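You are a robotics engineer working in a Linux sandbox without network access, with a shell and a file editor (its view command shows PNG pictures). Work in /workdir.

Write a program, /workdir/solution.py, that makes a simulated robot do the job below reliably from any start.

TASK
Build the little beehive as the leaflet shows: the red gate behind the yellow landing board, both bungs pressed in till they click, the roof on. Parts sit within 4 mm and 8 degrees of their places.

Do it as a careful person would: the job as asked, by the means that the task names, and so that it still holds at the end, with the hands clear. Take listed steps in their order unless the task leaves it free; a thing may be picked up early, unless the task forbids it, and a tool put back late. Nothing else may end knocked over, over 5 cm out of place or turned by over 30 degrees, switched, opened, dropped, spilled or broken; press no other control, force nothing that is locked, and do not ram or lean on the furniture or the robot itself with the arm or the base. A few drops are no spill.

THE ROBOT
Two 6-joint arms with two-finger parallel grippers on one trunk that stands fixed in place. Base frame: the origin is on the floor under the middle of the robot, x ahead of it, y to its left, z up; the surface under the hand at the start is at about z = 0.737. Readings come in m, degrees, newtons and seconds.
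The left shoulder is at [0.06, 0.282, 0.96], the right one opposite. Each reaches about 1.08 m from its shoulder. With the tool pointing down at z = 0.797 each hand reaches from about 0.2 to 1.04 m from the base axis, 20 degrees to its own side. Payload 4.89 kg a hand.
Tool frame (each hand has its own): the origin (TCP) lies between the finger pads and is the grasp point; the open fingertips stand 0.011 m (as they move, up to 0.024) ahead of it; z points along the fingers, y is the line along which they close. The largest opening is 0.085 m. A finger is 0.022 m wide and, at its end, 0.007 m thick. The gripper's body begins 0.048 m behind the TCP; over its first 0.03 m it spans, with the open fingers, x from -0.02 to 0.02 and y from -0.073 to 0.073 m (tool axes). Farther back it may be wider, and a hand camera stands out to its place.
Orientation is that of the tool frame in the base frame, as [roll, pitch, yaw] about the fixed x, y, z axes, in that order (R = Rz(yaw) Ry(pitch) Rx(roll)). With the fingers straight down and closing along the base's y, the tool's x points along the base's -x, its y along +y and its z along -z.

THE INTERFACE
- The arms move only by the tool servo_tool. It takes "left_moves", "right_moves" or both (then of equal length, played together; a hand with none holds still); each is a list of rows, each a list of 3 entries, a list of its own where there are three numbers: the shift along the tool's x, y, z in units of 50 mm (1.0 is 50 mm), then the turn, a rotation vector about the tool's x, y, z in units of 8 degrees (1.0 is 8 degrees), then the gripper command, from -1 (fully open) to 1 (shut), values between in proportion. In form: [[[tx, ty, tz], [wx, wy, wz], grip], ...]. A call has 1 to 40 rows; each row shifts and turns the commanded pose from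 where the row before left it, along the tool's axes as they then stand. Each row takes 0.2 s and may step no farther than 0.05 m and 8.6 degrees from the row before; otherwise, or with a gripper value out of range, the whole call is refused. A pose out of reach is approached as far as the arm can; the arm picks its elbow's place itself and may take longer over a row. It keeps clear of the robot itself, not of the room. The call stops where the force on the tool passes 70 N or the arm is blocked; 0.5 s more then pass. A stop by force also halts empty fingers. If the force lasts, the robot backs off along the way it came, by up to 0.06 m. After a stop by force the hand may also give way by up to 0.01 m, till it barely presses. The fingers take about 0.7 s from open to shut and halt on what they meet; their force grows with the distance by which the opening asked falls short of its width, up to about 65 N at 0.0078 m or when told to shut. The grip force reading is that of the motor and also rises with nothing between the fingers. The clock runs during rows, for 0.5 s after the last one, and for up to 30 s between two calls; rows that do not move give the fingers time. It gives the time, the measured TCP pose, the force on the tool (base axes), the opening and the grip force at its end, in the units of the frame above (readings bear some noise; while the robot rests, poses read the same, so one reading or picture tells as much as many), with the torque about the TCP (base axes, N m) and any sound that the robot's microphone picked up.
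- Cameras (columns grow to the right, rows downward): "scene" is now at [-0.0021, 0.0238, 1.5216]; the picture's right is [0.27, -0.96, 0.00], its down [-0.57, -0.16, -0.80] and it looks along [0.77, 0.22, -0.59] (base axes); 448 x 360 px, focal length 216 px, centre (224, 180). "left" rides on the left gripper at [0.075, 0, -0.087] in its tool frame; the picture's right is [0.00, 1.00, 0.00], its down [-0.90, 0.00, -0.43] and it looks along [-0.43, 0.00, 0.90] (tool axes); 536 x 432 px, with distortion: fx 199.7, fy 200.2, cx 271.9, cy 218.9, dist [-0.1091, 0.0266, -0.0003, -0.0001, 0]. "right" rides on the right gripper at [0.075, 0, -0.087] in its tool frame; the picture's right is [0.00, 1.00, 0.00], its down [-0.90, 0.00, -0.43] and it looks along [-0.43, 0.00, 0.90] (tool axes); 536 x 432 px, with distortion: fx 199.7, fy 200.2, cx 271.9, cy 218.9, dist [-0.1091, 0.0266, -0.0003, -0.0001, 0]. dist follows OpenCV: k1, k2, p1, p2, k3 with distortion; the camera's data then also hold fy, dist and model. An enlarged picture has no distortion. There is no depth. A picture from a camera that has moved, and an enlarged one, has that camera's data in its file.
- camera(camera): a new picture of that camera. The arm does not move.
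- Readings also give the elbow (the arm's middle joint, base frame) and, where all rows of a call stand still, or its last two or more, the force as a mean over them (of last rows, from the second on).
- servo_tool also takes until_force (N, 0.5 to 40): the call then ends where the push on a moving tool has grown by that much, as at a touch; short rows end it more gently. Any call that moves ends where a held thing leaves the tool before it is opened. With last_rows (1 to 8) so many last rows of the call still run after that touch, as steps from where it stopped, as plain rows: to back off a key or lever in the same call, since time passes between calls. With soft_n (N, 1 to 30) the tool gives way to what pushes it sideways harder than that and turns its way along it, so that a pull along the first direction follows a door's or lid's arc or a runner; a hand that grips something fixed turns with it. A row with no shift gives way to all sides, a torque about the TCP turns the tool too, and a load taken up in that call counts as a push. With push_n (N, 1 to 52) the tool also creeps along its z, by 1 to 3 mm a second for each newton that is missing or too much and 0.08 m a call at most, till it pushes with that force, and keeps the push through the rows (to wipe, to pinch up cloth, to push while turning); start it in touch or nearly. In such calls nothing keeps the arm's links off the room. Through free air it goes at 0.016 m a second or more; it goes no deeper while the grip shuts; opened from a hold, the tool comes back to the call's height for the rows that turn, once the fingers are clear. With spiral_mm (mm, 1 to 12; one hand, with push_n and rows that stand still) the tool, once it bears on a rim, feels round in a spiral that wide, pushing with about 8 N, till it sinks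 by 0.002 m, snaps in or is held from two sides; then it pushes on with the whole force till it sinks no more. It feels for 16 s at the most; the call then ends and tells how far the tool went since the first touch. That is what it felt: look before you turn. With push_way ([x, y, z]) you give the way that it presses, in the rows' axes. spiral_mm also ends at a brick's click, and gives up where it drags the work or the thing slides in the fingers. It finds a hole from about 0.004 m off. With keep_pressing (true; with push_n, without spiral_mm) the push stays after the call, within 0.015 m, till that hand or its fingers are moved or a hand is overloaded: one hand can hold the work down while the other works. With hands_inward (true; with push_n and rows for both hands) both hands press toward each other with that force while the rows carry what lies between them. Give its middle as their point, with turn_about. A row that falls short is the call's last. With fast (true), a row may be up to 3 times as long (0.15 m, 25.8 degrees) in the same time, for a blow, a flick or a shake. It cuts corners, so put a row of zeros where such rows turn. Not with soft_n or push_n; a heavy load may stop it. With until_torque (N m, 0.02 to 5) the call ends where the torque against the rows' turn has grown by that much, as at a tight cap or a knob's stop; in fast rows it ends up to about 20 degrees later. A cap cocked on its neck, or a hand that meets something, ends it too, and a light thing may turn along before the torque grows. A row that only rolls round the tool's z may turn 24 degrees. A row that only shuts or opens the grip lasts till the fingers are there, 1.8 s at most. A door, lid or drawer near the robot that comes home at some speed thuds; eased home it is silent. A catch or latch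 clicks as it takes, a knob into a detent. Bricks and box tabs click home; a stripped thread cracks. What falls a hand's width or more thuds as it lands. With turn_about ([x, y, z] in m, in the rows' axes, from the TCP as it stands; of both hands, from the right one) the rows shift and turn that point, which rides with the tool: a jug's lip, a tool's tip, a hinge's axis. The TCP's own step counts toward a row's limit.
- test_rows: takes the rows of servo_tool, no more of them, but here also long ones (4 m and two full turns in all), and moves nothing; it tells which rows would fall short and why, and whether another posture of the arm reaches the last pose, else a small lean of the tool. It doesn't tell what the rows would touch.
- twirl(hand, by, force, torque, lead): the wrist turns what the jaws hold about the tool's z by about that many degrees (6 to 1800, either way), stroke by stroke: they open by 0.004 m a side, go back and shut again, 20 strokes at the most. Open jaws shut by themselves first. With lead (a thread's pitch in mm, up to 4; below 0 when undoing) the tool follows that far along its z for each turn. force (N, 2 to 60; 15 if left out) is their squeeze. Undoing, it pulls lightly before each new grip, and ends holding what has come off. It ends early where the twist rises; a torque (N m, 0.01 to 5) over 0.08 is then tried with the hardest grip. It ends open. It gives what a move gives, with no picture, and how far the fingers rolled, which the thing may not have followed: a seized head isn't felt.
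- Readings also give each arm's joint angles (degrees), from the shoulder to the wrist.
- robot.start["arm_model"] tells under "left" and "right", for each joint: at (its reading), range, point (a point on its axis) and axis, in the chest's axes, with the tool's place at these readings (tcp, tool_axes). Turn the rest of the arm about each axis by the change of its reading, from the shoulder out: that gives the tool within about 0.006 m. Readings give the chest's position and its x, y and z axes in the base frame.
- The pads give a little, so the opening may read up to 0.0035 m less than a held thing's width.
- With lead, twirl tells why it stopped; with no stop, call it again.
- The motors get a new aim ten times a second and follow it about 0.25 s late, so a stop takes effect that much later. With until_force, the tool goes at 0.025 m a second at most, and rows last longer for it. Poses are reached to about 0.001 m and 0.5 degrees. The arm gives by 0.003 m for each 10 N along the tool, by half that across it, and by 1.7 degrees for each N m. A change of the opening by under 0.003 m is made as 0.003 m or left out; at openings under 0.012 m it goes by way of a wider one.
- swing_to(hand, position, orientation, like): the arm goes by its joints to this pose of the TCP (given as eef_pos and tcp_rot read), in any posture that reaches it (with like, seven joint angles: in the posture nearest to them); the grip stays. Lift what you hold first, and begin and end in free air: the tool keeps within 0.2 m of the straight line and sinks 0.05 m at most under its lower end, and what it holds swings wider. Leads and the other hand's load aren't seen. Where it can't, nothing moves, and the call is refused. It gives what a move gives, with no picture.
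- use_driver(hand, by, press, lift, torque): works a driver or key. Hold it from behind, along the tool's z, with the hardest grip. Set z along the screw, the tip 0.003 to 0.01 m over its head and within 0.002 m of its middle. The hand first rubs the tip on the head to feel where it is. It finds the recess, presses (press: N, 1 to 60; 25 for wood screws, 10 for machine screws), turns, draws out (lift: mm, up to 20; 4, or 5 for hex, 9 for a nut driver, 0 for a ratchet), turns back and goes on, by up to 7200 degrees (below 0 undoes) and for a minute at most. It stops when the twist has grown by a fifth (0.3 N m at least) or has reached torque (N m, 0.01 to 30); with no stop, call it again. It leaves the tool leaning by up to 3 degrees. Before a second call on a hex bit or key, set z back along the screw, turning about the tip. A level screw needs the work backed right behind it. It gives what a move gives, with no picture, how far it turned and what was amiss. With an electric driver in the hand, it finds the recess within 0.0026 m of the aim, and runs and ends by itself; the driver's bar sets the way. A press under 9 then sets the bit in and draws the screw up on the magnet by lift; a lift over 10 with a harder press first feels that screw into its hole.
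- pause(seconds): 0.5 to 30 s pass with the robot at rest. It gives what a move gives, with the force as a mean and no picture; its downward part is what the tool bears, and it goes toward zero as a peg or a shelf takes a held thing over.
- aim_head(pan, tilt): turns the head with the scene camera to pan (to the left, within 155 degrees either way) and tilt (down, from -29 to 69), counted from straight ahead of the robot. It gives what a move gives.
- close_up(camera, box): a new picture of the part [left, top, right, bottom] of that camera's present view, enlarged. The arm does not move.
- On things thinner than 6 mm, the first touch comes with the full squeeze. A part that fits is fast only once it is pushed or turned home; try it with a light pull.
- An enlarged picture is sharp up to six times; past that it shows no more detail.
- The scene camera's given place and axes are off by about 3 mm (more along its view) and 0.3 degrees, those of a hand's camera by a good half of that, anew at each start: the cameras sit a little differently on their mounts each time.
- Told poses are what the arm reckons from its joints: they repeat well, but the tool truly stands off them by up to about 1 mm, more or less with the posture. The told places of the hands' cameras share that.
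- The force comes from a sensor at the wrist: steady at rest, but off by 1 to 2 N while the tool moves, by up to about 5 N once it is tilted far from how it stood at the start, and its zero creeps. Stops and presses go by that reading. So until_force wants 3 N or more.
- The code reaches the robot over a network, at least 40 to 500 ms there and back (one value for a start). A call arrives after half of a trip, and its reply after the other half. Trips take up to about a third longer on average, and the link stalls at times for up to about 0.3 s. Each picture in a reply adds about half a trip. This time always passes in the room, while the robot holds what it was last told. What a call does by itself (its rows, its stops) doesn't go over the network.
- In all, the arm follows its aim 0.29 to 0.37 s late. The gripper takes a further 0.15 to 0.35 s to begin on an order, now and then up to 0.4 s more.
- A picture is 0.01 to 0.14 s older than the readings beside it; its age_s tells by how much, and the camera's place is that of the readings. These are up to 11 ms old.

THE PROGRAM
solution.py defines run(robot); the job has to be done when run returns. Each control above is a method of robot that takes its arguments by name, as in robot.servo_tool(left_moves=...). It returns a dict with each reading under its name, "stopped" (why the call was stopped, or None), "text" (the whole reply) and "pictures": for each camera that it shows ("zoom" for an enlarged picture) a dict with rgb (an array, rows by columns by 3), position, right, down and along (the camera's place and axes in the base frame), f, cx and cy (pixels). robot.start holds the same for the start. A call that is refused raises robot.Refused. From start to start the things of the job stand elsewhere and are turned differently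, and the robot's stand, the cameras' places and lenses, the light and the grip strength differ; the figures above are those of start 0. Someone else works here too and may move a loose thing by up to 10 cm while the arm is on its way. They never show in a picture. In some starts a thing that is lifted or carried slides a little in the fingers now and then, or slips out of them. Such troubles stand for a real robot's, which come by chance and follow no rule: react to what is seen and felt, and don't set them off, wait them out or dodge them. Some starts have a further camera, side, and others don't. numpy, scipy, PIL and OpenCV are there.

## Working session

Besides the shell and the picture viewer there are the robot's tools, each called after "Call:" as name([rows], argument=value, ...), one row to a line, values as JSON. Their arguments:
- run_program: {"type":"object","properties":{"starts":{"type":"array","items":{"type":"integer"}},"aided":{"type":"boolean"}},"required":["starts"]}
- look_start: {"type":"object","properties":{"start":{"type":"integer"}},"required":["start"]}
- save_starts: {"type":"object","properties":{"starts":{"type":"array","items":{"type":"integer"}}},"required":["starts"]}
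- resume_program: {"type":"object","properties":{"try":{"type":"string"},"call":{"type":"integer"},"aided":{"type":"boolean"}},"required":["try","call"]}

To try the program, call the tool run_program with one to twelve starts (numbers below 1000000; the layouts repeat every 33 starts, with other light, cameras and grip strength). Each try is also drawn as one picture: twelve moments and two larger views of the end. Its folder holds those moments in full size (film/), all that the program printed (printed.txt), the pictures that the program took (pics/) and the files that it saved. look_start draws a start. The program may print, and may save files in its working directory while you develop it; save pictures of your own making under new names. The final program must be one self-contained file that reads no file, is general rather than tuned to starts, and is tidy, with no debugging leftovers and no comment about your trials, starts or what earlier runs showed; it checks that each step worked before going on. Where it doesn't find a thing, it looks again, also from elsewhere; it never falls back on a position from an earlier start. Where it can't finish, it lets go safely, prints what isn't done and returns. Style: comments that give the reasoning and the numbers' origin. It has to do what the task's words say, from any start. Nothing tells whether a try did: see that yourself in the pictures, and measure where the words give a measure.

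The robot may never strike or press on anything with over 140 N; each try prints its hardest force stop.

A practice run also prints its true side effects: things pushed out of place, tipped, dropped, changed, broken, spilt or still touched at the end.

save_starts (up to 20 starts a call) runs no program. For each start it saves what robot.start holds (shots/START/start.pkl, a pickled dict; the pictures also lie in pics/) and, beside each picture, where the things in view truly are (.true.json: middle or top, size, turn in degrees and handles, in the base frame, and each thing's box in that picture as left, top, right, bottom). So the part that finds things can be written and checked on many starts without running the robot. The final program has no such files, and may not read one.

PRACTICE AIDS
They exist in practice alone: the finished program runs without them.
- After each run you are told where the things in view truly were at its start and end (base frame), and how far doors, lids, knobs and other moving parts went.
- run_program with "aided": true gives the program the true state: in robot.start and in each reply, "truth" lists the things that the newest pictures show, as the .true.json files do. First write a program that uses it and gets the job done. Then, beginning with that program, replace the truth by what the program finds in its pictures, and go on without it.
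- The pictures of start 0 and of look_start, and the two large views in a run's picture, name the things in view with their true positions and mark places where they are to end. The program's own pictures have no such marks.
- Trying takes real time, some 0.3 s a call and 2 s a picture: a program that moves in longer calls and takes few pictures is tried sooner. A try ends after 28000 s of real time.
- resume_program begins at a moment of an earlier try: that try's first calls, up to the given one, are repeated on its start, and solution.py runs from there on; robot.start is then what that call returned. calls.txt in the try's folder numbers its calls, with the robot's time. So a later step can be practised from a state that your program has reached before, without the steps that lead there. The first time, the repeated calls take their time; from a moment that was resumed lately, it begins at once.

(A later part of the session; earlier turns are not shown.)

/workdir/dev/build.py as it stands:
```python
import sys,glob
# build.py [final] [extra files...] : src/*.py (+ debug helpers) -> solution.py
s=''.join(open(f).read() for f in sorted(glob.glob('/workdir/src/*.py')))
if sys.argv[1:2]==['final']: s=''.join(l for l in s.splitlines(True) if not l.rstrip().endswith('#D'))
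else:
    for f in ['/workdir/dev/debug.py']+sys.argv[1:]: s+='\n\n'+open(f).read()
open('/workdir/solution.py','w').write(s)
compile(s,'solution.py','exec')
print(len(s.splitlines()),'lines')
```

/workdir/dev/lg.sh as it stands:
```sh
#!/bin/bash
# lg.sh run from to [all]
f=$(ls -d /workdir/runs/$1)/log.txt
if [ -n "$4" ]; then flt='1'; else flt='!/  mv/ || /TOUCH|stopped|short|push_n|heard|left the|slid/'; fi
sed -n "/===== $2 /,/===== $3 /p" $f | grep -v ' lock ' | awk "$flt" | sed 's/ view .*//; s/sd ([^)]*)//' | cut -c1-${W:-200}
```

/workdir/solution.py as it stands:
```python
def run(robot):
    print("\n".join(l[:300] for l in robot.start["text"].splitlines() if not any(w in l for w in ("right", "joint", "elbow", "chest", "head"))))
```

Call:
resume_program(try="031_start406", call=445)

```text
start 406: the program ran to its end; ended at 912 s after 0 calls; force stops 0; side effects: hive bung is still touched; picture: runs/035_start406/film.png
truly, at the start (base frame, m): hive floor middle [0.821, 0.138, 0.808], turned 89.0 degrees; end wall middle [0.702, -0.132, 0.802], turned -104.0 degrees; end wall middle [0.669, -0.264, 0.802], turned -104.0 degrees; plain long wall middle [0.642, -0.187, 0.802], turned -104.0 degrees; numbered long wall middle [0.594, -0.175, 0.802], turned -104.0 degrees; entrance gate middle [0.64, 0.062, 0.789], turned -62.0 degrees; wax frame middle [0.892, -0.101, 0.814], turned -104.0 degrees; wax frame middle [0.884, -0.134, 0.814], turned -104.0 degrees; wax frame middle [0.875, -0.167, 0.814], turned -104.0 degrees; wax frame middle [0.867, -0.2, 0.814], turned -104.0 degrees; wax frame middle [0.858, -0.232, 0.814], turned -104.0 degrees; queen excluder middle [0.85, -0.263, 0.808], turned -104.0 degrees; syrup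 feeder middle [0.84, -0.302, 0.814], turned -104.0 degrees; crown board middle [0.716, 0.45, 0.749], turned 78.0 degrees; hive roof middle [0.925, 0.428, 0.778], turned -93.0 degrees; cork bung middle [0.679, 0.234, 0.747], turned 60.0 degrees
truly, at the end (base frame, m): hive floor middle [0.821, 0.138, 0.808], turned 89.0 degrees; end wall middle [0.804, 0.024, 0.812], turned 179.0 degrees; end wall middle [0.809, 0.252, 0.812], turned -1.0 degrees; plain long wall middle [0.745, 0.138, 0.812], turned 89.0 degrees; crown board middle [0.806, 0.138, 0.882], turned 89.0 degrees; hive roof middle [0.925, 0.428, 0.778], turned -93.0 degrees; cork bung middle [0.805, 0.063, 0.881], turned -20.0 degrees; cork bung middle [0.808, 0.212, 0.884], turned -100.0 degrees; gate holder middle [0.649, 0.067, 0.755], turned -62.0 degrees; leaflet middle [1.141, 0.265, 0.869], turned -100.0 degrees; frame stand middle [0.865, -0.205, 0.798], turned -104.0 degrees
t: 911.8
left_eef_pos: [0.8074, 0.2121, 0.9172]
left_tcp_rot: [179.4, -0.7, 29.8]
left_force: [-3.7, -0.8, 40.8]
left_mean force: [-3.75, 0.47, 40.07]
left_wrist_torque: [-0.32, 0.12, 0.02]
left_grip_width: 0.0
left_gripper_force: 49.8
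```

```bash
cd /workdir && W=230 dev/lg.sh 032_start406 13 15 | grep -v "lookouts\|still\|search"
```

```text
[829|112] ===== 13 bung
[829|112] route bung 0.33 [('left', 'tcp 0 -6 34 z 0.0 0.3 -1.0 x 0 -1 -0')]
[836|112] snap 77 study bung [0.96]  dpart (0.7 0.4 -0.3 | 0.77 -0.70 0.91)
[850|112] SETBACK the bung was missed by the fingers
[854|113] snap 78 stock
[854|114] find bung True 0.96  None [684.01 306.44 747.14] [ 0. -0.  1.]
[854|114] snap 79 stock
[854|114] route bung 0.0 [('left', 'tcp -0 0 32 z 0.0 -0.0 -1.0 x 0 -1 0')]
[861|114] snap 80 study bung [0.98]  dpart (1.1 0.6 -0.4 | 1.01 -0.47 -0.06)
[884|116] snap 81 study bung [0.84 0.86]  dhold (-1.0 -0.2 1.7 | 0.06 -0.96 -0.32) dbase (-0.5 0.0 -0.5 | 0.03 -0.02 0.09)
[889|118] snap 82 study bung [0.86 0.87]  dhold (0.3 -0.3 -0.3 | -0.97 -0.31 -1.63) dbase (-0.5 0.0 -0.3 | 0.06 -0.02 0.22)
[898|118] off at entry (-0.2 -0.7 -0.4 | 0.21 0.11 -0.17)
[900|118]   mv l 9 {'until_force': 5} [806.4  62.  910.6] (-0.2 0.0 5.9 | -0.05 0.09 0.00) F [-0.6  1.7  0.2] w 31.6 stopped in row 7 (left hand): TOUCH; the commanded pose now lies on the row's line, as far along as the tool got 
[900|118] lowered to 6.9 drop 1.0000000000000044
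[905|119] snap 83 study bung [0.92 0.85]  dpart (0.0 -0.1 5.5 | 2.04 -0.15 0.70) dbase (-0.1 0.6 -0.5 | 0.06 -0.04 0.02)
[905|119] seated (-1.2 -1.3 6.5 | -0.06 -1.92 0.39) [0.56 5.88 1.98]
[918|119]   mv l 13 {'until_force': 4} [805.1  62.3 920.4] (0.0 0.4 3.7 | 0.00 -0.00 -0.00) F [0.1 1.3 0.7] w 0.0 stopped in row 13 (left hand): TOUCH; the commanded pose now lies on the row's line, as far along as the tool got st
[920|119]   mv l 7 {'push_n': 12} [805.1  62.2 919.1] (0.0 -0.1 -1.3 | -0.04 -0.14 -0.00) F [-2.4  2.6 11.1] w 0.0  
[922|119]   mv l 7 {'push_n': 22} [804.7  62.8 914.5] (0.6 0.6 -4.6 | 0.01 -0.22 -0.00) F [-2.8  3.  18.9] w 0.0  heard: snap
[925|120] snap 84 study bung [0.93 0.89]  dpart (-0.5 0.0 -6.3 | -0.59 1.68 -0.95) dbase (0.2 0.1 -0.6 | 0.07 -0.04 0.02)
[925|120] seated (-1.2 -0.7 1.0 | 1.64 -1.25 -0.60) [0.39 0.26 2.07]
[925|120] ===== 14 bung
[925|121] route bung 0.0 [('left', 'tcp 0 0 32 z 0.0 -0.0 -1.0 x 0 -1 0')]
[934|121] snap 85 study bung [0.97]  dpart (0.8 -0.0 -0.3 | 0.22 1.12 0.01)
[954|122] snap 86 study bung [0.86 0.92]  dhold (0.8 0.1 0.7 | 0.65 -1.73 -0.12) dbase (0.4 -0.2 -0.5 | 0.09 -0.03 -0.01)
[958|123] snap 87 study bung [0.79 0.92]  dhold (0.1 -0.3 0.0 | -0.86 -0.31 -0.26) dbase (-0.4 -0.6 -0.5 | 0.09 -0.03 -0.06)
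[962|123] off at entry (-0.2 -0.2 0.1 | 0.20 0.11 0.17)
[964|123]   mv l 9 {'until_force': 5} [807.1 212.1 910.1] (-0.1 0.2 6.2 | 0.09 0.05 0.00) F [0.3 1.7 1.1] w 31.2 stopped in row 8 (left hand): TOUCH; the commanded pose now lies on the row's line, as far along as the tool got stop
[964|123] lowered to 7.2 drop 1.0000000000000044
[969|124] snap 88 study bung [0.91 0.93]  dpart (-0.0 -0.2 6.1 | 1.39 -0.93 1.21) dbase (0.1 0.0 -0.4 | 0.08 -0.03 -0.10)
[969|124] seated (-1.0 -1.6 6.9 | -0.85 -1.24 0.98) [0.27 6.52 1.58]
[978|124]   mv l 13 {'until_force': 4} [808.2 212.8 921.1] (0.4 -0.1 3.3 | 0.00 -0.00 -0.00) F [0.1 1.7 1.6] w 0.0 stopped in row 13 (left hand): TOUCH; the commanded pose now lies on the row's line, as far along as the tool got s
[980|124]   mv l 7 {'push_n': 12} [808.2 212.9 919.9] (0.0 0.1 -1.2 | 0.05 -0.09 -0.00) F [-1.9  2.  11.6] w 0.0  
[982|124]   mv l 7 {'push_n': 22} [808.3 212.6 918.9] (0.1 -0.3 -1.0 | -0.12 -0.19 -0.10) F [-3.4  0.5 20.7] w 0.0  
[985|124]   mv l 7 {'push_n': 32} [808.1 212.5 917.3] (0.8 -0.1 -1.6 | 0.06 -0.31 0.10) F [-3.3  3.2 31.9] w 0.0  
[987|124]   mv l 7 {'push_n': 42} [807.7 213.1 913.4] (0.6 -0.4 -3.9 | -0.16 -0.32 -0.00) F [-2.1  1.1 40.6] w 0.0  heard: snap
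[990|125] snap 89 study bung [0.89 0.91]  dpart (-0.3 -0.1 -7.5 | -1.50 -0.78 0.85) dbase (0.1 -0.3 -0.3 | 0.10 -0.03 0.03)
[990|125] seated (-0.5 -1.2 -0.4 | -1.60 0.35 1.82) [ 0.27 -0.56  1.64]
[990|125] ===== 15 roof
```

```bash
cd /workdir && python3 dev/build.py final && cmp solution.py tmp/final_031.py && echo same; cat dev/pp.py; ls runs/031_start32/pics | tail -24
```

```text
2709 lines
same
import sys,glob,cv2,numpy as np
# pp.py run cols call call ... : the pictures taken at these calls
run=glob.glob('/workdir/runs/'+sys.argv[1])[0]
calls=[int(l.split()[0]) for l in open(run+'/calls.txt') if 'close_up' in l]
pics=sorted(glob.glob(run+'/pics/*zoom.png'),key=lambda f:int(f.split('/')[-1].split('_')[0]))
M=dict(zip(calls,pics));ims=[]
for c in sys.argv[3:]:
    im=cv2.resize(cv2.imread(M[int(c)]),(536,432));cv2.putText(im,c+' '+M[int(c)].split('/')[-1],(5,20),0,.6,(0,255,255),2);ims.append(im)
n=int(sys.argv[2]);ims+=[ims[0]*0]*(-len(ims)%n)
cv2.imwrite('/workdir/tmp/m.png',np.vstack([np.hstack(ims[i:i+n]) for i in range(0,len(ims),n)]))
415_zoom.json
415_zoom.png
416_zoom.json
416_zoom.png
426_zoom.json
426_zoom.png
427_zoom.json
427_zoom.png
430_zoom.json
430_zoom.png
431_zoom.json
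431_zoom.png
437_zoom.json
437_zoom.png
438_zoom.json
438_zoom.png
440_zoom.json
440_zoom.png
441_zoom.json
441_zoom.png
445_zoom.json
445_zoom.png
446_zoom.json
446_zoom.png
```

Call:
run_program(starts=[412,413,414,415,416,417,418,419,420,421,422,423])

```text
start 412: the program ran to its end; ended at 759 s after 399 calls; force stops 0; side effects: none; picture: runs/036_start412/film.png
truly, at the start (base frame, m): hive floor middle [0.71, 0.097, 0.818], turned -89.0 degrees; end wall middle [0.633, -0.133, 0.812], turned -97.0 degrees; end wall middle [0.618, -0.268, 0.812], turned -97.0 degrees; plain long wall middle [0.581, -0.195, 0.812], turned -97.0 degrees; numbered long wall middle [0.532, -0.189, 0.812], turned -97.0 degrees; entrance gate middle [0.559, 0.061, 0.8], turned -86.0 degrees; wax frame middle [0.888, 0.044, 0.824], turned -85.0 degrees; wax frame middle [0.891, 0.01, 0.824], turned -85.0 degrees; wax frame middle [0.894, -0.024, 0.824], turned -85.0 degrees; wax frame middle [0.897, -0.058, 0.824], turned -85.0 degrees; wax frame middle [0.9, -0.092, 0.824], turned -85.0 degrees; queen excluder middle [0.902, -0.123, 0.818], turned -85.0 degrees; syrup feeder middle [0.906, -0.163, 0.824], turned -85.0 degrees; crown board middle [0.6, 0.442, 0.759], turned -89.0 degrees; hive roof middle [0.79, 0.465, 0.788], turned -87.0 degrees; cork bung middle [0.624, 0.274, 0.757], turned -68.0 degrees
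truly, at the end (base frame, m): hive floor middle [0.671, 0.123, 0.818], turned -90.0 degrees; end wall middle [0.687, 0.238, 0.822], turned -180.0 degrees; end wall middle [0.686, 0.01, 0.822], turned -180.0 degrees; plain long wall middle [0.747, 0.124, 0.822], turned -90.0 degrees; numbered long wall middle [0.621, 0.124, 0.822], turned -90.0 degrees; entrance gate middle [0.608, 0.164, 0.81], turned -90.0 degrees; wax frame middle [0.685, 0.212, 0.83], turned -90.0 degrees; wax frame middle [0.686, 0.119, 0.83], turned -90.0 degrees; queen excluder middle [0.686, 0.066, 0.824], turned -90.0 degrees; syrup feeder middle [0.685, 0.044, 0.83], turned -90.0 degrees; crown board middle [0.686, 0.123, 0.892], turned 90.0 degrees; hive roof middle [0.686, 0.123, 0.911], turned 90.0 degrees; cork bung middle [0.687, 0.048, 0.891], turned -34.0 degrees; cork bung middle [0.686, 0.198, 0.891], turned 30.0 degrees
Setback: the hive floor is not where it was
The hive is built.

start 413: the program ran to its end; ended at 815 s after 411 calls; force stops 0; side effects: none; picture: runs/036_start413/film.png
truly, at the start (base frame, m): hive floor middle [0.86, 0.069, 0.805], turned -12.0 degrees; end wall middle [0.721, -0.212, 0.799], turned -95.0 degrees; end wall middle [0.708, -0.348, 0.799], turned -95.0 degrees; plain long wall middle [0.67, -0.276, 0.799], turned -95.0 degrees; numbered long wall middle [0.621, -0.271, 0.799], turned -95.0 degrees; entrance gate middle [0.647, -0.034, 0.787], turned -99.0 degrees; wax frame middle [0.837, -0.167, 0.811], turned -77.0 degrees; wax frame middle [0.845, -0.2, 0.811], turned -77.0 degrees; wax frame middle [0.853, -0.233, 0.811], turned -77.0 degrees; wax frame middle [0.861, -0.266, 0.811], turned -77.0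 degrees; wax frame middle [0.869, -0.299, 0.811], turned -77.0 degrees; queen excluder middle [0.876, -0.33, 0.805], turned -77.0 degrees; syrup feeder middle [0.885, -0.369, 0.811], turned -77.0 degrees; crown board middle [0.699, 0.379, 0.746], turned -95.0 degrees; hive roof middle [0.923, 0.348, 0.775], turned -96.0 degrees; cork bung middle [0.689, 0.153, 0.744], turned -153.0 degrees
truly, at the end (base frame, m): hive floor middle [0.838, 0.052, 0.805], turned -29.0 degrees; end wall middle [0.745, 0.12, 0.809], turned -119.0 degrees; end wall middle [0.945, 0.01, 0.809], turned -119.0 degrees; plain long wall middle [0.874, 0.119, 0.809], turned -29.0 degrees; numbered long wall middle [0.813, 0.009, 0.809], turned -29.0 degrees; entrance gate middle [0.772, 0.017, 0.797], turned -29.0 degrees; wax frame middle [0.768, 0.108, 0.817], turned -29.0 degrees; wax frame middle [0.795, 0.092, 0.817], turned -29.0 degrees; wax frame middle [0.823, 0.077, 0.817], turned -29.0 degrees; wax frame middle [0.849, 0.063, 0.817], turned -29.0 degrees; wax frame middle [0.876, 0.048, 0.817], turned -29.0 degrees; queen excluder middle [0.895, 0.038, 0.811], turned -29.0 degrees; syrup feeder middle [0.916, 0.027, 0.817], turned -29.0 degrees; crown board middle [0.844, 0.065, 0.879], turned -29.0 degrees; hive roof middle [0.845, 0.066, 0.899], turned -29.0 degrees; cork bung middle [0.779, 0.101, 0.878], turned -85.0 degrees
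The hive is built.

start 414: the program ran to its end; ended at 726 s after 372 calls; force stops 0; side effects: none; picture: runs/036_start414/film.png
truly, at the start (base frame, m): hive floor middle [0.746, 0.116, 0.814], turned 6.0 degrees; end wall middle [0.566, -0.129, 0.809], turned -88.0 degrees; end wall middle [0.572, -0.264, 0.809], turned -88.0 degrees; plain long wall middle [0.524, -0.198, 0.809], turned -88.0 degrees; numbered long wall middle [0.475, -0.2, 0.809], turned -88.0 degrees; entrance gate middle [0.508, 0.083, 0.796], turned -127.0 degrees; wax frame middle [0.716, -0.073, 0.82], turned -62.0 degrees; wax frame middle [0.731, -0.103, 0.82], turned -62.0 degrees; wax frame middle [0.747, -0.133, 0.82], turned -62.0 degrees; wax frame middle [0.763, -0.163, 0.82], turned -62.0 degrees; wax frame middle [0.779, -0.194, 0.82], turned -62.0 degrees; queen excluder middle [0.793, -0.222, 0.814], turned -62.0 degrees; syrup feeder middle [0.812, -0.257, 0.82], turned -62.0 degrees; crown board middle [0.569, 0.442, 0.755], turned -92.0 degrees; hive roof middle [0.817, 0.45, 0.785], turned -90.0 degrees; cork bung middle [0.502, 0.235, 0.753], turned 43.0 degrees
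truly, at the end (base frame, m): hive floor middle [0.744, 0.116, 0.814], turned 6.0 degrees; end wall middle [0.629, 0.12, 0.819], turned -84.0 degrees; plain long wall middle [0.735, 0.191, 0.819], turned 6.0 degrees; numbered long wall middle [0.748, 0.066, 0.819], turned 6.0 degrees; entrance gate middle [0.71, 0.049, 0.806], turned 6.0 degrees; wax frame middle [0.655, 0.121, 0.826], turned 6.0 degrees; wax frame middle [0.686, 0.124, 0.826], turned 6.0 degrees; wax frame middle [0.717, 0.128, 0.826], turned 6.0 degrees; wax frame middle [0.747, 0.13, 0.826], turned 6.0 degrees; wax frame middle [0.778, 0.134, 0.826], turned 6.0 degrees; queen excluder middle [0.799, 0.135, 0.82], turned 6.0 degrees; syrup feeder middle [0.823, 0.138, 0.826], turned 6.0 degrees; crown board middle [0.743, 0.131, 0.888], turned 6.0 degrees; hive roof middle [0.743, 0.131, 0.908], turned -174.0 degrees; cork bung middle [0.817, 0.139, 0.888], turned 179.0 degrees; cork bung middle [0.668, 0.123, 0.887], turned 63.0 degrees
The hive is built.

start 415: the program ran to its end; ended at 824 s after 409 calls; force stops 0; side effects: none; picture: runs/036_start415/film.png
truly, at the start (base frame, m): hive floor middle [0.753, 0.283, 0.808], turned -79.0 degrees; end wall middle [0.687, 0.006, 0.802], turned -85.0 degrees; end wall middle [0.7, -0.129, 0.802], turned -85.0 degrees; plain long wall middle [0.649, -0.066, 0.802], turned -85.0 degrees; numbered long wall middle [0.6, -0.07, 0.802], turned -85.0 degrees; entrance gate middle [0.557, 0.196, 0.762], turned 36.0 degrees; wax frame middle [0.792, 0.078, 0.814], turned -50.0 degrees; wax frame middle [0.813, 0.052, 0.814], turned -50.0 degrees; wax frame middle [0.835, 0.026, 0.814], turned -50.0 degrees; wax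 frame middle [0.857, 0.0, 0.814], turned -50.0 degrees; wax frame middle [0.879, -0.026, 0.814], turned -50.0 degrees; queen excluder middle [0.899, -0.051, 0.808], turned -50.0 degrees; syrup feeder middle [0.925, -0.082, 0.814], turned -50.0 degrees; crown board middle [0.575, 0.557, 0.749], turned -79.0 degrees; hive roof middle [0.777, 0.619, 0.778], turned -84.0 degrees; cork bung middle [0.578, 0.368, 0.747], turned 25.0 degrees
truly, at the end (base frame, m): hive floor middle [0.82, 0.308, 0.808], turned -81.0 degrees; end wall middle [0.816, 0.422, 0.812], turned -171.0 degrees; end wall middle [0.852, 0.198, 0.812], turned -171.0 degrees; plain long wall middle [0.894, 0.32, 0.812], turned -81.0 degrees; numbered long wall middle [0.77, 0.301, 0.812], turned -81.0 degrees; entrance gate middle [0.751, 0.338, 0.8], turned -81.0 degrees; wax frame middle [0.821, 0.397, 0.82], turned 99.0 degrees; queen excluder middle [0.843, 0.254, 0.814], turned -81.0 degrees; syrup feeder middle [0.846, 0.231, 0.82], turned -81.0 degrees; crown board middle [0.835, 0.311, 0.882], turned 99.0 degrees; hive roof middle [0.836, 0.311, 0.902], turned 99.0 degrees; cork bung middle [0.823, 0.385, 0.882], turned -174.0 degrees; cork bung middle [0.847, 0.237, 0.881], turned 160.0 degrees
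Setback: the hive floor is not where it was
The hive is built.

start 416: the program ran to its end; ended at 750 s after 378 calls; force stops 0; side effects: none; picture: runs/036_start416/film.png
truly, at the start (base frame, m): hive floor middle [0.786, 0.171, 0.802], turned -91.0 degrees; end wall middle [0.642, -0.007, 0.797], turned -94.0 degrees; end wall middle [0.631, -0.143, 0.797], turned -94.0 degrees; plain long wall middle [0.592, -0.072, 0.797], turned -94.0 degrees; numbered long wall middle [0.543, -0.068, 0.797], turned -94.0 degrees; entrance gate middle [0.575, 0.127, 0.784], turned -131.0 degrees; wax frame middle [0.831, -0.066, 0.808], turned -94.0 degrees; wax frame middle [0.828, -0.1, 0.808], turned -94.0 degrees; wax frame middle [0.826, -0.134, 0.808], turned -94.0 degrees; wax frame middle [0.824, -0.167, 0.808], turned -94.0 degrees; wax frame middle [0.821, -0.201, 0.808], turned -94.0 degrees; queen excluder middle [0.819, -0.233, 0.802], turned -94.0 degrees; syrup feeder middle [0.816, -0.273, 0.808], turned -94.0 degrees; crown board middle [0.65, 0.538, 0.743], turned 97.0 degrees; hive roof middle [0.861, 0.501, 0.773], turned -96.0 degrees; cork bung middle [0.646, 0.304, 0.741], turned 130.0 degrees
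truly, at the end (base frame, m): hive floor middle [0.786, 0.171, 0.802], turned -91.0 degrees; end wall middle [0.803, 0.284, 0.807], turned 179.0 degrees; end wall middle [0.799, 0.056, 0.807], turned 179.0 degrees; plain long wall middle [0.862, 0.171, 0.807], turned -91.0 degrees; numbered long wall middle [0.736, 0.173, 0.807], turned -91.0 degrees; entrance gate middle [0.723, 0.213, 0.794], turned -91.0 degrees; wax frame middle [0.803, 0.259, 0.814], turned -91.0 degrees; wax frame middle [0.801, 0.228, 0.814], turned -91.0 degrees; wax frame middle [0.802, 0.196, 0.814], turned -91.0 degrees; wax frame middle [0.801, 0.166, 0.814], turned -91.0 degrees; wax frame middle [0.8, 0.135, 0.814], turned -91.0 degrees; queen excluder middle [0.799, 0.115, 0.808], turned -91.0 degrees; syrup feeder middle [0.799, 0.09, 0.814], turned -91.0 degrees; crown board middle [0.802, 0.17, 0.877], turned 89.0 degrees; hive roof middle [0.802, 0.171, 0.896], turned 89.0 degrees; cork bung middle [0.801, 0.095, 0.876], turned -24.0 degrees
The hive is built.

start 417: the program ran to its end; ended at 692 s after 362 calls; force stops 0; side effects: none; picture: runs/036_start417/film.png
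truly, at the start (base frame, m): hive floor middle [0.861, 0.184, 0.811], turned 79.0 degrees; end wall middle [0.76, -0.029, 0.805], turned -91.0 degrees; end wall middle [0.756, -0.165, 0.805], turned -91.0 degrees; plain long wall middle [0.713, -0.096, 0.805], turned -91.0 degrees; numbered long wall middle [0.664, -0.095, 0.805], turned -91.0 degrees; entrance gate middle [0.63, 0.112, 0.793], turned -85.0 degrees; wax frame middle [0.868, -0.007, 0.817], turned -85.0 degrees; wax frame middle [0.871, -0.041, 0.817], turned -85.0 degrees; wax frame middle [0.873, -0.075, 0.817], turned -85.0 degrees; wax frame middle [0.876, -0.108, 0.817], turned -85.0 degrees; wax frame middle [0.879, -0.142, 0.817], turned -85.0 degrees; queen excluder middle [0.881, -0.174, 0.811], turned -85.0 degrees; syrup feeder middle [0.884, -0.214, 0.817], turned -85.0 degrees; crown board middle [0.692, 0.508, 0.752], turned -82.0 degrees; hive roof middle [0.923, 0.544, 0.781], turned -80.0 degrees; cork bung middle [0.635, 0.294, 0.75], turned 23.0 degrees
truly, at the end (base frame, m): hive floor middle [0.86, 0.184, 0.811], turned 79.0 degrees; end wall middle [0.824, 0.075, 0.815], turned 169.0 degrees; end wall middle [0.868, 0.298, 0.815], turned -11.0 degrees; plain long wall middle [0.786, 0.197, 0.815], turned 79.0 degrees; numbered long wall middle [0.91, 0.173, 0.815], turned 79.0 degrees; entrance gate middle [0.915, 0.131, 0.803], turned 79.0 degrees; wax frame middle [0.829, 0.099, 0.823], turned -101.0 degrees; wax frame middle [0.841, 0.16, 0.823], turned -101.0 degrees; wax frame middle [0.847, 0.191, 0.823], turned -101.0 degrees; wax frame middle [0.853, 0.222, 0.823], turned -101.0 degrees; queen excluder middle [0.857, 0.242, 0.817], turned -101.0 degrees; syrup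 feeder middle [0.86, 0.265, 0.823], turned -101.0 degrees; crown board middle [0.846, 0.187, 0.885], turned 79.0 degrees; hive roof middle [0.847, 0.186, 0.905], turned -101.0 degrees; cork bung middle [0.832, 0.113, 0.884], turned -81.0 degrees; cork bung middle [0.859, 0.26, 0.884], turned -158.0 degrees
The hive is built.

start 418: the program ran to its end; ended at 1026 s after 456 calls; force stops 0; side effects: none; picture: runs/036_start418/film.png
truly, at the start (base frame, m): hive floor middle [0.8, 0.016, 0.816], turned 86.0 degrees; end wall middle [0.761, -0.237, 0.81], turned -107.0 degrees; end wall middle [0.722, -0.367, 0.81], turned -107.0 degrees; plain long wall middle [0.698, -0.289, 0.81], turned -107.0 degrees; numbered long wall middle [0.651, -0.275, 0.81], turned -107.0 degrees; entrance gate middle [0.624, 0.001, 0.748], turned 119.0 degrees; wax frame middle [0.895, -0.203, 0.822], turned -93.0 degrees; wax frame middle [0.893, -0.237, 0.822], turned -93.0 degrees; wax frame middle [0.892, -0.271, 0.822], turned -93.0 degrees; wax frame middle [0.89, -0.305, 0.822], turned -93.0 degrees; wax frame middle [0.889, -0.339, 0.822], turned -93.0 degrees; queen excluder middle [0.887, -0.371, 0.816], turned -93.0 degrees; syrup feeder middle [0.886, -0.411, 0.822], turned -93.0 degrees; crown board middle [0.683, 0.36, 0.757], turned 92.0 degrees; hive roof middle [0.909, 0.345, 0.786], turned -98.0 degrees; cork bung middle [0.642, 0.145, 0.755], turned -12.0 degrees
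truly, at the end (base frame, m): hive floor middle [0.8, 0.015, 0.816], turned 87.0 degrees; end wall middle [0.778, -0.097, 0.82], turned -3.0 degrees; end wall middle [0.79, 0.13, 0.82], turned 177.0 degrees; plain long wall middle [0.724, 0.019, 0.82], turned 87.0 degrees; numbered long wall middle [0.85, 0.012, 0.82], turned 87.0 degrees; entrance gate middle [0.86, -0.03, 0.808], turned 87.0 degrees; wax frame middle [0.779, -0.071, 0.828], turned 87.0 degrees; wax frame middle [0.78, -0.04, 0.828], turned -94.0 degrees; wax frame middle [0.782, -0.01, 0.828], turned -93.0 degrees; wax frame middle [0.784, 0.021, 0.828], turned -93.0 degrees; wax frame middle [0.786, 0.053, 0.828], turned -93.0 degrees; queen excluder middle [0.788, 0.073, 0.822], turned -94.0 degrees; syrup feeder middle [0.788, 0.097, 0.828], turned -93.0 degrees; crown board middle [0.784, 0.016, 0.89], turned -93.0 degrees; hive roof middle [0.785, 0.016, 0.909], turned 87.0 degrees; cork bung middle [0.788, 0.091, 0.889], turned -9.0 degrees
Setback: the bung is not where it was
Setback: the bung is not where it was
The hive is built.

start 419: the program ran to its end; ended at 797 s after 405 calls; force stops 0; side effects: none; picture: runs/036_start419/film.png
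truly, at the start (base frame, m): hive floor middle [0.863, 0.122, 0.819], turned 96.0 degrees; end wall middle [0.712, -0.12, 0.813], turned -86.0 degrees; end wall middle [0.721, -0.256, 0.813], turned -86.0 degrees; plain long wall middle [0.672, -0.191, 0.813], turned -86.0 degrees; numbered long wall middle [0.623, -0.194, 0.813], turned -86.0 degrees; entrance gate middle [0.646, 0.063, 0.801], turned -101.0 degrees; wax frame middle [0.848, -0.076, 0.825], turned -81.0 degrees; wax frame middle [0.853, -0.109, 0.825], turned -81.0 degrees; wax frame middle [0.859, -0.143, 0.825], turned -81.0 degrees; wax frame middle [0.865, -0.176, 0.825], turned -81.0 degrees; wax frame middle [0.87, -0.21, 0.825], turned -81.0 degrees; queen excluder middle [0.876, -0.241, 0.819], turned -81.0 degrees; syrup feeder middle [0.882, -0.281, 0.825], turned -81.0 degrees; crown board middle [0.698, 0.462, 0.76], turned -91.0 degrees; hive roof middle [0.893, 0.444, 0.789], turned -94.0 degrees; cork bung middle [0.653, 0.233, 0.758], turned 23.0 degrees
truly, at the end (base frame, m): hive floor middle [0.863, 0.121, 0.819], turned 96.0 degrees; end wall middle [0.859, 0.006, 0.823], turned 6.0 degrees; end wall middle [0.836, 0.233, 0.823], turned 6.0 degrees; plain long wall middle [0.787, 0.112, 0.823], turned 96.0 degrees; numbered long wall middle [0.913, 0.125, 0.823], turned 96.0 degrees; entrance gate middle [0.93, 0.086, 0.811], turned 96.0 degrees; wax frame middle [0.856, 0.032, 0.831], turned -84.0 degrees; wax frame middle [0.853, 0.063, 0.831], turned -84.0 degrees; wax frame middle [0.851, 0.094, 0.831], turned -84.0 degrees; wax frame middle [0.846, 0.124, 0.831], turned -84.0 degrees; wax frame middle [0.843, 0.155, 0.831], turned -84.0 degrees; queen excluder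 middle [0.842, 0.176, 0.825], turned -84.0 degrees; syrup feeder middle [0.839, 0.199, 0.831], turned -84.0 degrees; crown board middle [0.848, 0.121, 0.893], turned -84.0 degrees; hive roof middle [0.848, 0.12, 0.912], turned 96.0 degrees; cork bung middle [0.841, 0.195, 0.892], turned -36.0 degrees
The hive is built.

start 420: the program ran to its end; ended at 893 s after 416 calls; force stops 0; side effects: none; picture: runs/036_start420/film.png
truly, at the start (base frame, m): hive floor middle [0.862, 0.222, 0.819], turned 84.0 degrees; end wall middle [0.706, -0.054, 0.814], turned -99.0 degrees; end wall middle [0.683, -0.189, 0.814], turned -99.0 degrees; plain long wall middle [0.65, -0.114, 0.814], turned -99.0 degrees; numbered long wall middle [0.602, -0.106, 0.814], turned -99.0 degrees; entrance gate middle [0.635, 0.166, 0.801], turned -106.0 degrees; wax frame middle [0.947, -0.008, 0.825], turned -115.0 degrees; wax frame middle [0.932, -0.039, 0.825], turned -115.0 degrees; wax frame middle [0.918, -0.07, 0.825], turned -115.0 degrees; wax frame middle [0.904, -0.101, 0.825], turned -115.0 degrees; wax frame middle [0.89, -0.132, 0.825], turned -115.0 degrees; queen excluder middle [0.877, -0.161, 0.819], turned -115.0 degrees; syrup feeder middle [0.86, -0.197, 0.825], turned -115.0 degrees; crown board middle [0.66, 0.491, 0.76], turned -95.0 degrees; hive roof middle [0.865, 0.578, 0.79], turned -90.0 degrees; cork bung middle [0.659, 0.308, 0.758], turned -68.0 degrees
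truly, at the end (base frame, m): hive floor middle [0.862, 0.222, 0.819], turned 84.0 degrees; end wall middle [0.834, 0.11, 0.824], turned 174.0 degrees; end wall middle [0.858, 0.337, 0.824], turned -6.0 degrees; plain long wall middle [0.786, 0.229, 0.824], turned 84.0 degrees; numbered long wall middle [0.911, 0.216, 0.824], turned 84.0 degrees; entrance gate middle [0.919, 0.174, 0.811], turned 84.0 degrees; wax frame middle [0.84, 0.166, 0.831], turned -96.0 degrees; wax frame middle [0.843, 0.197, 0.831], turned -96.0 degrees; wax frame middle [0.847, 0.228, 0.831], turned -96.0 degrees; wax frame middle [0.851, 0.259, 0.831], turned -96.0 degrees; queen excluder middle [0.851, 0.279, 0.825], turned -96.0 degrees; syrup feeder middle [0.854, 0.303, 0.831], turned -96.0 degrees; crown board middle [0.847, 0.224, 0.894], turned 84.0 degrees; hive roof middle [0.848, 0.225, 0.913], turned -96.0 degrees; cork bung middle [0.84, 0.149, 0.893], turned -92.0 degrees; cork bung middle [0.855, 0.298, 0.893], turned 61.0 degrees
The hive is built.

start 421: the program ran to its end; ended at 833 s after 389 calls; force stops 0; side effects: none; picture: runs/036_start421/film.png
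truly, at the start (base frame, m): hive floor middle [0.74, 0.181, 0.819], turned 106.0 degrees; end wall middle [0.628, -0.069, 0.814], turned -105.0 degrees; end wall middle [0.593, -0.201, 0.814], turned -105.0 degrees; plain long wall middle [0.567, -0.123, 0.814], turned -105.0 degrees; numbered long wall middle [0.52, -0.111, 0.814], turned -105.0 degrees; entrance gate middle [0.517, 0.082, 0.801], turned -75.0 degrees; wax frame middle [0.744, -0.03, 0.825], turned -76.0 degrees; wax frame middle [0.752, -0.063, 0.825], turned -76.0 degrees; wax frame middle [0.76, -0.096, 0.825], turned -76.0 degrees; wax frame middle [0.768, -0.129, 0.825], turned -76.0 degrees; wax frame middle [0.776, -0.162, 0.825], turned -76.0 degrees; queen excluder middle [0.784, -0.193, 0.819], turned -76.0 degrees; syrup feeder middle [0.794, -0.232, 0.825], turned -76.0 degrees; crown board middle [0.598, 0.504, 0.76], turned -91.0 degrees; hive roof middle [0.793, 0.518, 0.79], turned -90.0 degrees; cork bung middle [0.544, 0.287, 0.758], turned -101.0 degrees
truly, at the end (base frame, m): hive floor middle [0.74, 0.18, 0.819], turned 106.0 degrees; end wall middle [0.757, 0.066, 0.824], turned 16.0 degrees; end wall middle [0.694, 0.285, 0.824], turned -164.0 degrees; plain long wall middle [0.668, 0.158, 0.824], turned 106.0 degrees; numbered long wall middle [0.789, 0.193, 0.824], turned 106.0 degrees; entrance gate middle [0.812, 0.157, 0.811], turned 106.0 degrees; wax frame middle [0.751, 0.091, 0.831], turned 106.0 degrees; wax frame middle [0.743, 0.121, 0.831], turned 106.0 degrees; wax frame middle [0.734, 0.151, 0.831], turned 106.0 degrees; wax frame middle [0.725, 0.18, 0.831], turned 106.0 degrees; wax frame middle [0.716, 0.21, 0.831], turned -74.0 degrees; queen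 excluder middle [0.71, 0.23, 0.825], turned -74.0 degrees; syrup feeder middle [0.704, 0.253, 0.831], turned -74.0 degrees; crown board middle [0.726, 0.176, 0.893], turned 106.0 degrees; hive roof middle [0.726, 0.176, 0.913], turned 106.0 degrees; cork bung middle [0.747, 0.104, 0.892], turned 87.0 degrees
The hive is built.

start 422: the program ran to its end; ended at 767 s after 411 calls; force stops 0; side effects: none; picture: runs/036_start422/film.png
truly, at the start (base frame, m): hive floor middle [0.732, 0.099, 0.813], turned -91.0 degrees; end wall middle [0.623, -0.103, 0.807], turned -78.0 degrees; end wall middle [0.651, -0.236, 0.807], turned -78.0 degrees; plain long wall middle [0.593, -0.178, 0.807], turned -78.0 degrees; numbered long wall middle [0.545, -0.188, 0.807], turned -78.0 degrees; entrance gate middle [0.538, 0.06, 0.745], turned 34.0 degrees; wax frame middle [0.839, -0.102, 0.819], turned -103.0 degrees; wax frame middle [0.831, -0.135, 0.819], turned -103.0 degrees; wax frame middle [0.823, -0.168, 0.819], turned -103.0 degrees; wax frame middle [0.815, -0.202, 0.819], turned -103.0 degrees; wax frame middle [0.808, -0.235, 0.819], turned -103.0 degrees; queen excluder middle [0.8, -0.266, 0.813], turned -103.0 degrees; syrup feeder middle [0.791, -0.305, 0.819], turned -103.0 degrees; crown board middle [0.581, 0.41, 0.754], turned -94.0 degrees; hive roof middle [0.783, 0.445, 0.783], turned -92.0 degrees; cork bung middle [0.545, 0.212, 0.752], turned -126.0 degrees
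truly, at the end (base frame, m): hive floor middle [0.79, 0.085, 0.813], turned -100.0 degrees; end wall middle [0.823, 0.195, 0.817], turned 170.0 degrees; end wall middle [0.785, -0.03, 0.817], turned 170.0 degrees; plain long wall middle [0.865, 0.073, 0.817], turned -100.0 degrees; numbered long wall middle [0.74, 0.094, 0.817], turned -100.0 degrees; entrance gate middle [0.734, 0.135, 0.805], turned -100.0 degrees; wax frame middle [0.819, 0.169, 0.825], turned -100.0 degrees; wax frame middle [0.813, 0.139, 0.825], turned -100.0 degrees; wax frame middle [0.808, 0.108, 0.825], turned -99.0 degrees; wax frame middle [0.803, 0.078, 0.825], turned -100.0 degrees; wax frame middle [0.797, 0.046, 0.825], turned -100.0 degrees; queen excluder middle [0.794, 0.026, 0.819], turned -100.0 degrees; syrup feeder middle [0.79, 0.003, 0.825], turned -100.0 degrees; crown board middle [0.805, 0.082, 0.887], turned -100.0 degrees; hive roof middle [0.805, 0.082, 0.907], turned -99.0 degrees; cork bung middle [0.818, 0.156, 0.886], turned -59.0 degrees
Setback: the hive floor is not where it was
The hive is built.

start 423: the program ran to its end; ended at 974 s after 430 calls; force stops 0; side effects: none; picture: runs/036_start423/film.png
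truly, at the start (base frame, m): hive floor middle [0.778, 0.165, 0.802], turned 5.0 degrees; end wall middle [0.725, -0.06, 0.797], turned -98.0 degrees; end wall middle [0.707, -0.194, 0.797], turned -98.0 degrees; plain long wall middle [0.671, -0.121, 0.797], turned -98.0 degrees; numbered long wall middle [0.623, -0.115, 0.797], turned -98.0 degrees; entrance gate middle [0.56, 0.142, 0.735], turned 118.0 degrees; wax frame middle [0.842, -0.004, 0.808], turned -72.0 degrees; wax frame middle [0.853, -0.036, 0.808], turned -72.0 degrees; wax frame middle [0.863, -0.068, 0.808], turned -72.0 degrees; wax frame middle [0.873, -0.101, 0.808], turned -72.0 degrees; wax frame middle [0.884, -0.133, 0.808], turned -72.0 degrees; queen excluder middle [0.894, -0.164, 0.802], turned -72.0 degrees; syrup feeder middle [0.906, -0.202, 0.808], turned -72.0 degrees; crown board middle [0.567, 0.529, 0.743], turned -70.0 degrees; hive roof middle [0.792, 0.533, 0.773], turned -85.0 degrees; cork bung middle [0.55, 0.301, 0.741], turned -80.0 degrees
truly, at the end (base frame, m): hive floor middle [0.776, 0.164, 0.802], turned 5.0 degrees; end wall middle [0.661, 0.169, 0.807], turned -85.0 degrees; end wall middle [0.888, 0.189, 0.807], turned -85.0 degrees; plain long wall middle [0.769, 0.239, 0.807], turned 5.0 degrees; numbered long wall middle [0.78, 0.114, 0.807], turned 5.0 degrees; entrance gate middle [0.741, 0.098, 0.794], turned 5.0 degrees; wax frame middle [0.688, 0.171, 0.814], turned 5.0 degrees; wax frame middle [0.718, 0.173, 0.814], turned 5.0 degrees; wax frame middle [0.749, 0.177, 0.814], turned 5.0 degrees; wax frame middle [0.78, 0.179, 0.814], turned 5.0 degrees; wax frame middle [0.812, 0.181, 0.814], turned 5.0 degrees; queen excluder middle [0.832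, 0.184, 0.808], turned 5.0 degrees; syrup feeder middle [0.856, 0.186, 0.814], turned 5.0 degrees; crown board middle [0.776, 0.179, 0.877], turned 5.0 degrees; hive roof middle [0.776, 0.18, 0.896], turned 5.0 degrees; cork bung middle [0.85, 0.185, 0.876], turned -27.0 degrees
Setback: the crown board was missed by the fingers
The hive is built.
```

```bash
cd /workdir && for s in 412 415 422; do echo $s; awk '{printf "%s:%s:%s ", $1, $2, substr($4,1,1)}' runs/036_start$s/calls.txt | cut -c1-760; echo; done; cat runs/036_start412/pics/$(ls runs/036_start412/pics | grep zoom.json | sed -n 30p)
```

```text
412
1:3.2:s 2:3.5:c 3:6.8:s 4:7.0:c 5:7.2:c 6:7.4:c 7:7.6:c 8:7.8:c 9:20.6:c 10:20.8:c 11:21.0:c 12:23.3:s 13:23.4:c 14:26.6:s 15:26.7:c 16:30.9:s 17:33.9:s 18:34.0:c 19:39.0:s 20:39.1:c 21:39.3:c 22:39.5:c 23:39.8:c 24:40.0:c 25:40.3:c 26:40.5:c 27:40.7:c 28:58.7:s 29:58.9:c 30:59.1:c 31:61.4:s 32:62.5:s 33:63.7:s 34:64.8:s 35:67.1:s 36:69.0:s 37:75.2:s 38:79.0:s 39:79.1:c 40:79.3:c 41:80.0:c 42:80.2:c 43:80.4:c 44:80.7:c 45:84.8:s 46:89.0:s 47:89.2:c 48:89.4:c 49:89.6:c 50:92.1:s 51:92.3:c 52:92.5:c 53:92.7:c 54:94.3:s 55:101.5:s 56:103.1:s 57:105.2:s 58:105.4:c 59:105.7:c 60:109.5:s 61:112.5:s 62:112.7:c 63:112.9:c 64:114.9:s 65:117.2:s 66:119.2:s 67:125.4:s 68:128.9:s 69:129.1:c 70:129.5:c 71:131.8:s 72:131.9:c 73:132.2:c 74:133.7:s 75:134.8:s 76:141

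415
1:3.1:s 2:3.2:c 3:6.8:s 4:6.9:c 5:7.2:c 6:7.5:c 7:7.7:c 8:8.0:c 9:26.6:c 10:26.9:c 11:27.1:c 12:29.2:s 13:29.4:c 14:32.4:s 15:32.5:c 16:36.0:s 17:39.6:s 18:39.8:c 19:45.3:s 20:45.4:c 21:45.7:c 22:45.9:c 23:46.1:c 24:46.5:c 25:46.7:c 26:47.0:c 27:47.2:c 28:64.0:c 29:64.2:c 30:64.5:c 31:64.7:c 32:67.5:s 33:67.6:c 34:67.9:c 35:68.1:c 36:68.4:c 37:70.3:s 38:70.5:c 39:70.8:c 40:71.0:c 41:71.2:c 42:92.4:s 43:97.5:s 44:97.7:c 45:97.9:c 46:100.0:s 47:102.3:s 48:104.5:s 49:110.7:s 50:114.5:s 51:114.7:c 52:114.9:c 53:115.5:c 54:115.8:c 55:116.0:c 56:116.2:c 57:120.1:s 58:125.8:s 59:126.0:c 60:126.2:c 61:126.5:c 62:128.9:s 63:129.0:c 64:129.3:c 65:129.5:c 66:136.9:s 67:138.9:s 68:141.1:s 69:141.3:c 70:141.6:c 71:147.3:s 72:152.2:s 73:152.3:c 74:152.6:c 75:154.7

422
1:3.9:s 2:4.0:c 3:7.0:s 4:7.1:c 5:7.3:c 6:7.5:c 7:7.6:c 8:7.8:c 9:25.4:c 10:25.5:c 11:25.7:c 12:27.9:s 13:28.0:c 14:31.1:s 15:31.2:c 16:35.4:s 17:38.6:s 18:38.7:c 19:43.8:s 20:43.9:c 21:44.1:c 22:44.2:c 23:44.4:c 24:44.6:c 25:44.7:c 26:44.9:c 27:45.0:c 28:61.4:c 29:61.5:c 30:61.6:c 31:61.8:c 32:65.7:s 33:65.8:c 34:65.9:c 35:66.1:c 36:66.2:c 37:68.0:s 38:68.0:c 39:68.2:c 40:68.3:c 41:68.5:c 42:78.1:s 43:83.8:s 44:83.9:c 45:84.0:c 46:86.1:s 47:88.4:s 48:90.3:s 49:96.5:s 50:100.9:s 51:101.0:c 52:101.2:c 53:101.7:c 54:101.8:c 55:102.0:c 56:102.1:c 57:106.0:s 58:110.2:s 59:110.3:c 60:110.4:c 61:110.6:c 62:112.9:s 63:113.0:c 64:113.2:c 65:113.3:c 66:120.8:s 67:122.6:s 68:124.8:s 69:124.9:c 70:125.0:c 71:129.4:s 72:132.6:s 73:132.7:c 74:132.8:c 75:134.8:s 7

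{"position": [0.6075, -0.0733, 1.0599], "right": [-0.9721, 0.2343, 0.0012], "down": [0.0199, 0.0775, 0.9968], "along": [0.2334, 0.969, -0.08], "f": 728.9, "cx": 275.4, "cy": 436.0, "age_s": 0.03}
```

```bash
cd /workdir && cat dev/bungs.py | head -30; ls runs/036_start412/film
```

```text
import glob,re,sys,numpy as np
for f in sorted(glob.glob(f'runs/{sys.argv[1]}*/log.txt')):
    name=None;cur=[];out=[]
    for l in open(f):
        m=re.search(r'===== \d+ (.*)',l)
        if m:name=m.group(1)
        if name!='bung':continue
        m=re.search(r"mv (\w) \d+ \{'(push_n|until_force)': (\d+)\} \[(.*?)\].*F \[(.*?)\] w 0",l)
        if m:cur.append((m.group(1),int(m.group(3)),np.array(m.group(4).split(),float),np.array(m.group(5).split(),float),'snap' in l))
        elif cur and 'seated' in l:
            out.append((cur,l[l.rindex('['):].strip()));cur=[]
    for cur,s in out[:4]:
        if len(cur)<2:continue
        lat=max(np.hypot(*(c[3]-cur[0][3])[:2])/c[3][2] for c in cur[1:])
        sh=np.array([60,420 if cur[0][0]=='l' else -420])
        print(f.split('/')[1],cur[0][0],round(np.linalg.norm(cur[0][2][:2]-sh)),'N',cur[-1][1],cur[-1][4],'lat',round(lat,2),'drift',round(max(np.hypot(*(c[2]-cur[0][2])[:2]) for c in cur),1))
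00_0s.png
01_34s.png
02_75s.png
03_110s.png
04_142s.png
05_187s.png
06_233s.png
07_297s.png
08_375s.png
09_497s.png
10_620s.png
11_759s.png
```

```bash
cd /workdir && python3 - <<'E'
import cv2,glob,numpy as np
rows=[]
for s in (412,415,422):
    fs=sorted(glob.glob(f'runs/036_start{s}/film/*.png'))[1:5]
    r=[]
    for f in fs:
        im=cv2.imread(f);h,w=im.shape[:2]
        im=cv2.resize(im[int(h*.15):int(h*.75),int(w*.2):int(w*.8)],(400,320),interpolation=cv2.INTER_CUBIC)
        cv2.putText(im,f'{s} '+f.split('/')[-1],(5,20),0,.6,(0,255,255),2);r.append(im)
    rows.append(np.hstack(r))
cv2.imwrite('tmp/m1.png',np.vstack(rows))
E
python3 dev/pp.py 036_start412 4 29 30 39 40 && cp tmp/m.png tmp/a.png; python3 dev/pp.py 036_start415 4 44 45 51 52 && cp tmp/m.png tmp/b.png; python3 dev/pp.py 036_start422 4 44 45 51 52; python3 -c "
import cv2,numpy as np
cv2.imwrite('tmp/m2.png',cv2.resize(np.vstack([cv2.imread('tmp/'+n+'.png') for n in 'abm']),None,fx=.7,fy=.7,interpolation=cv2.INTER_AREA))"
```

```text
(no output)
```

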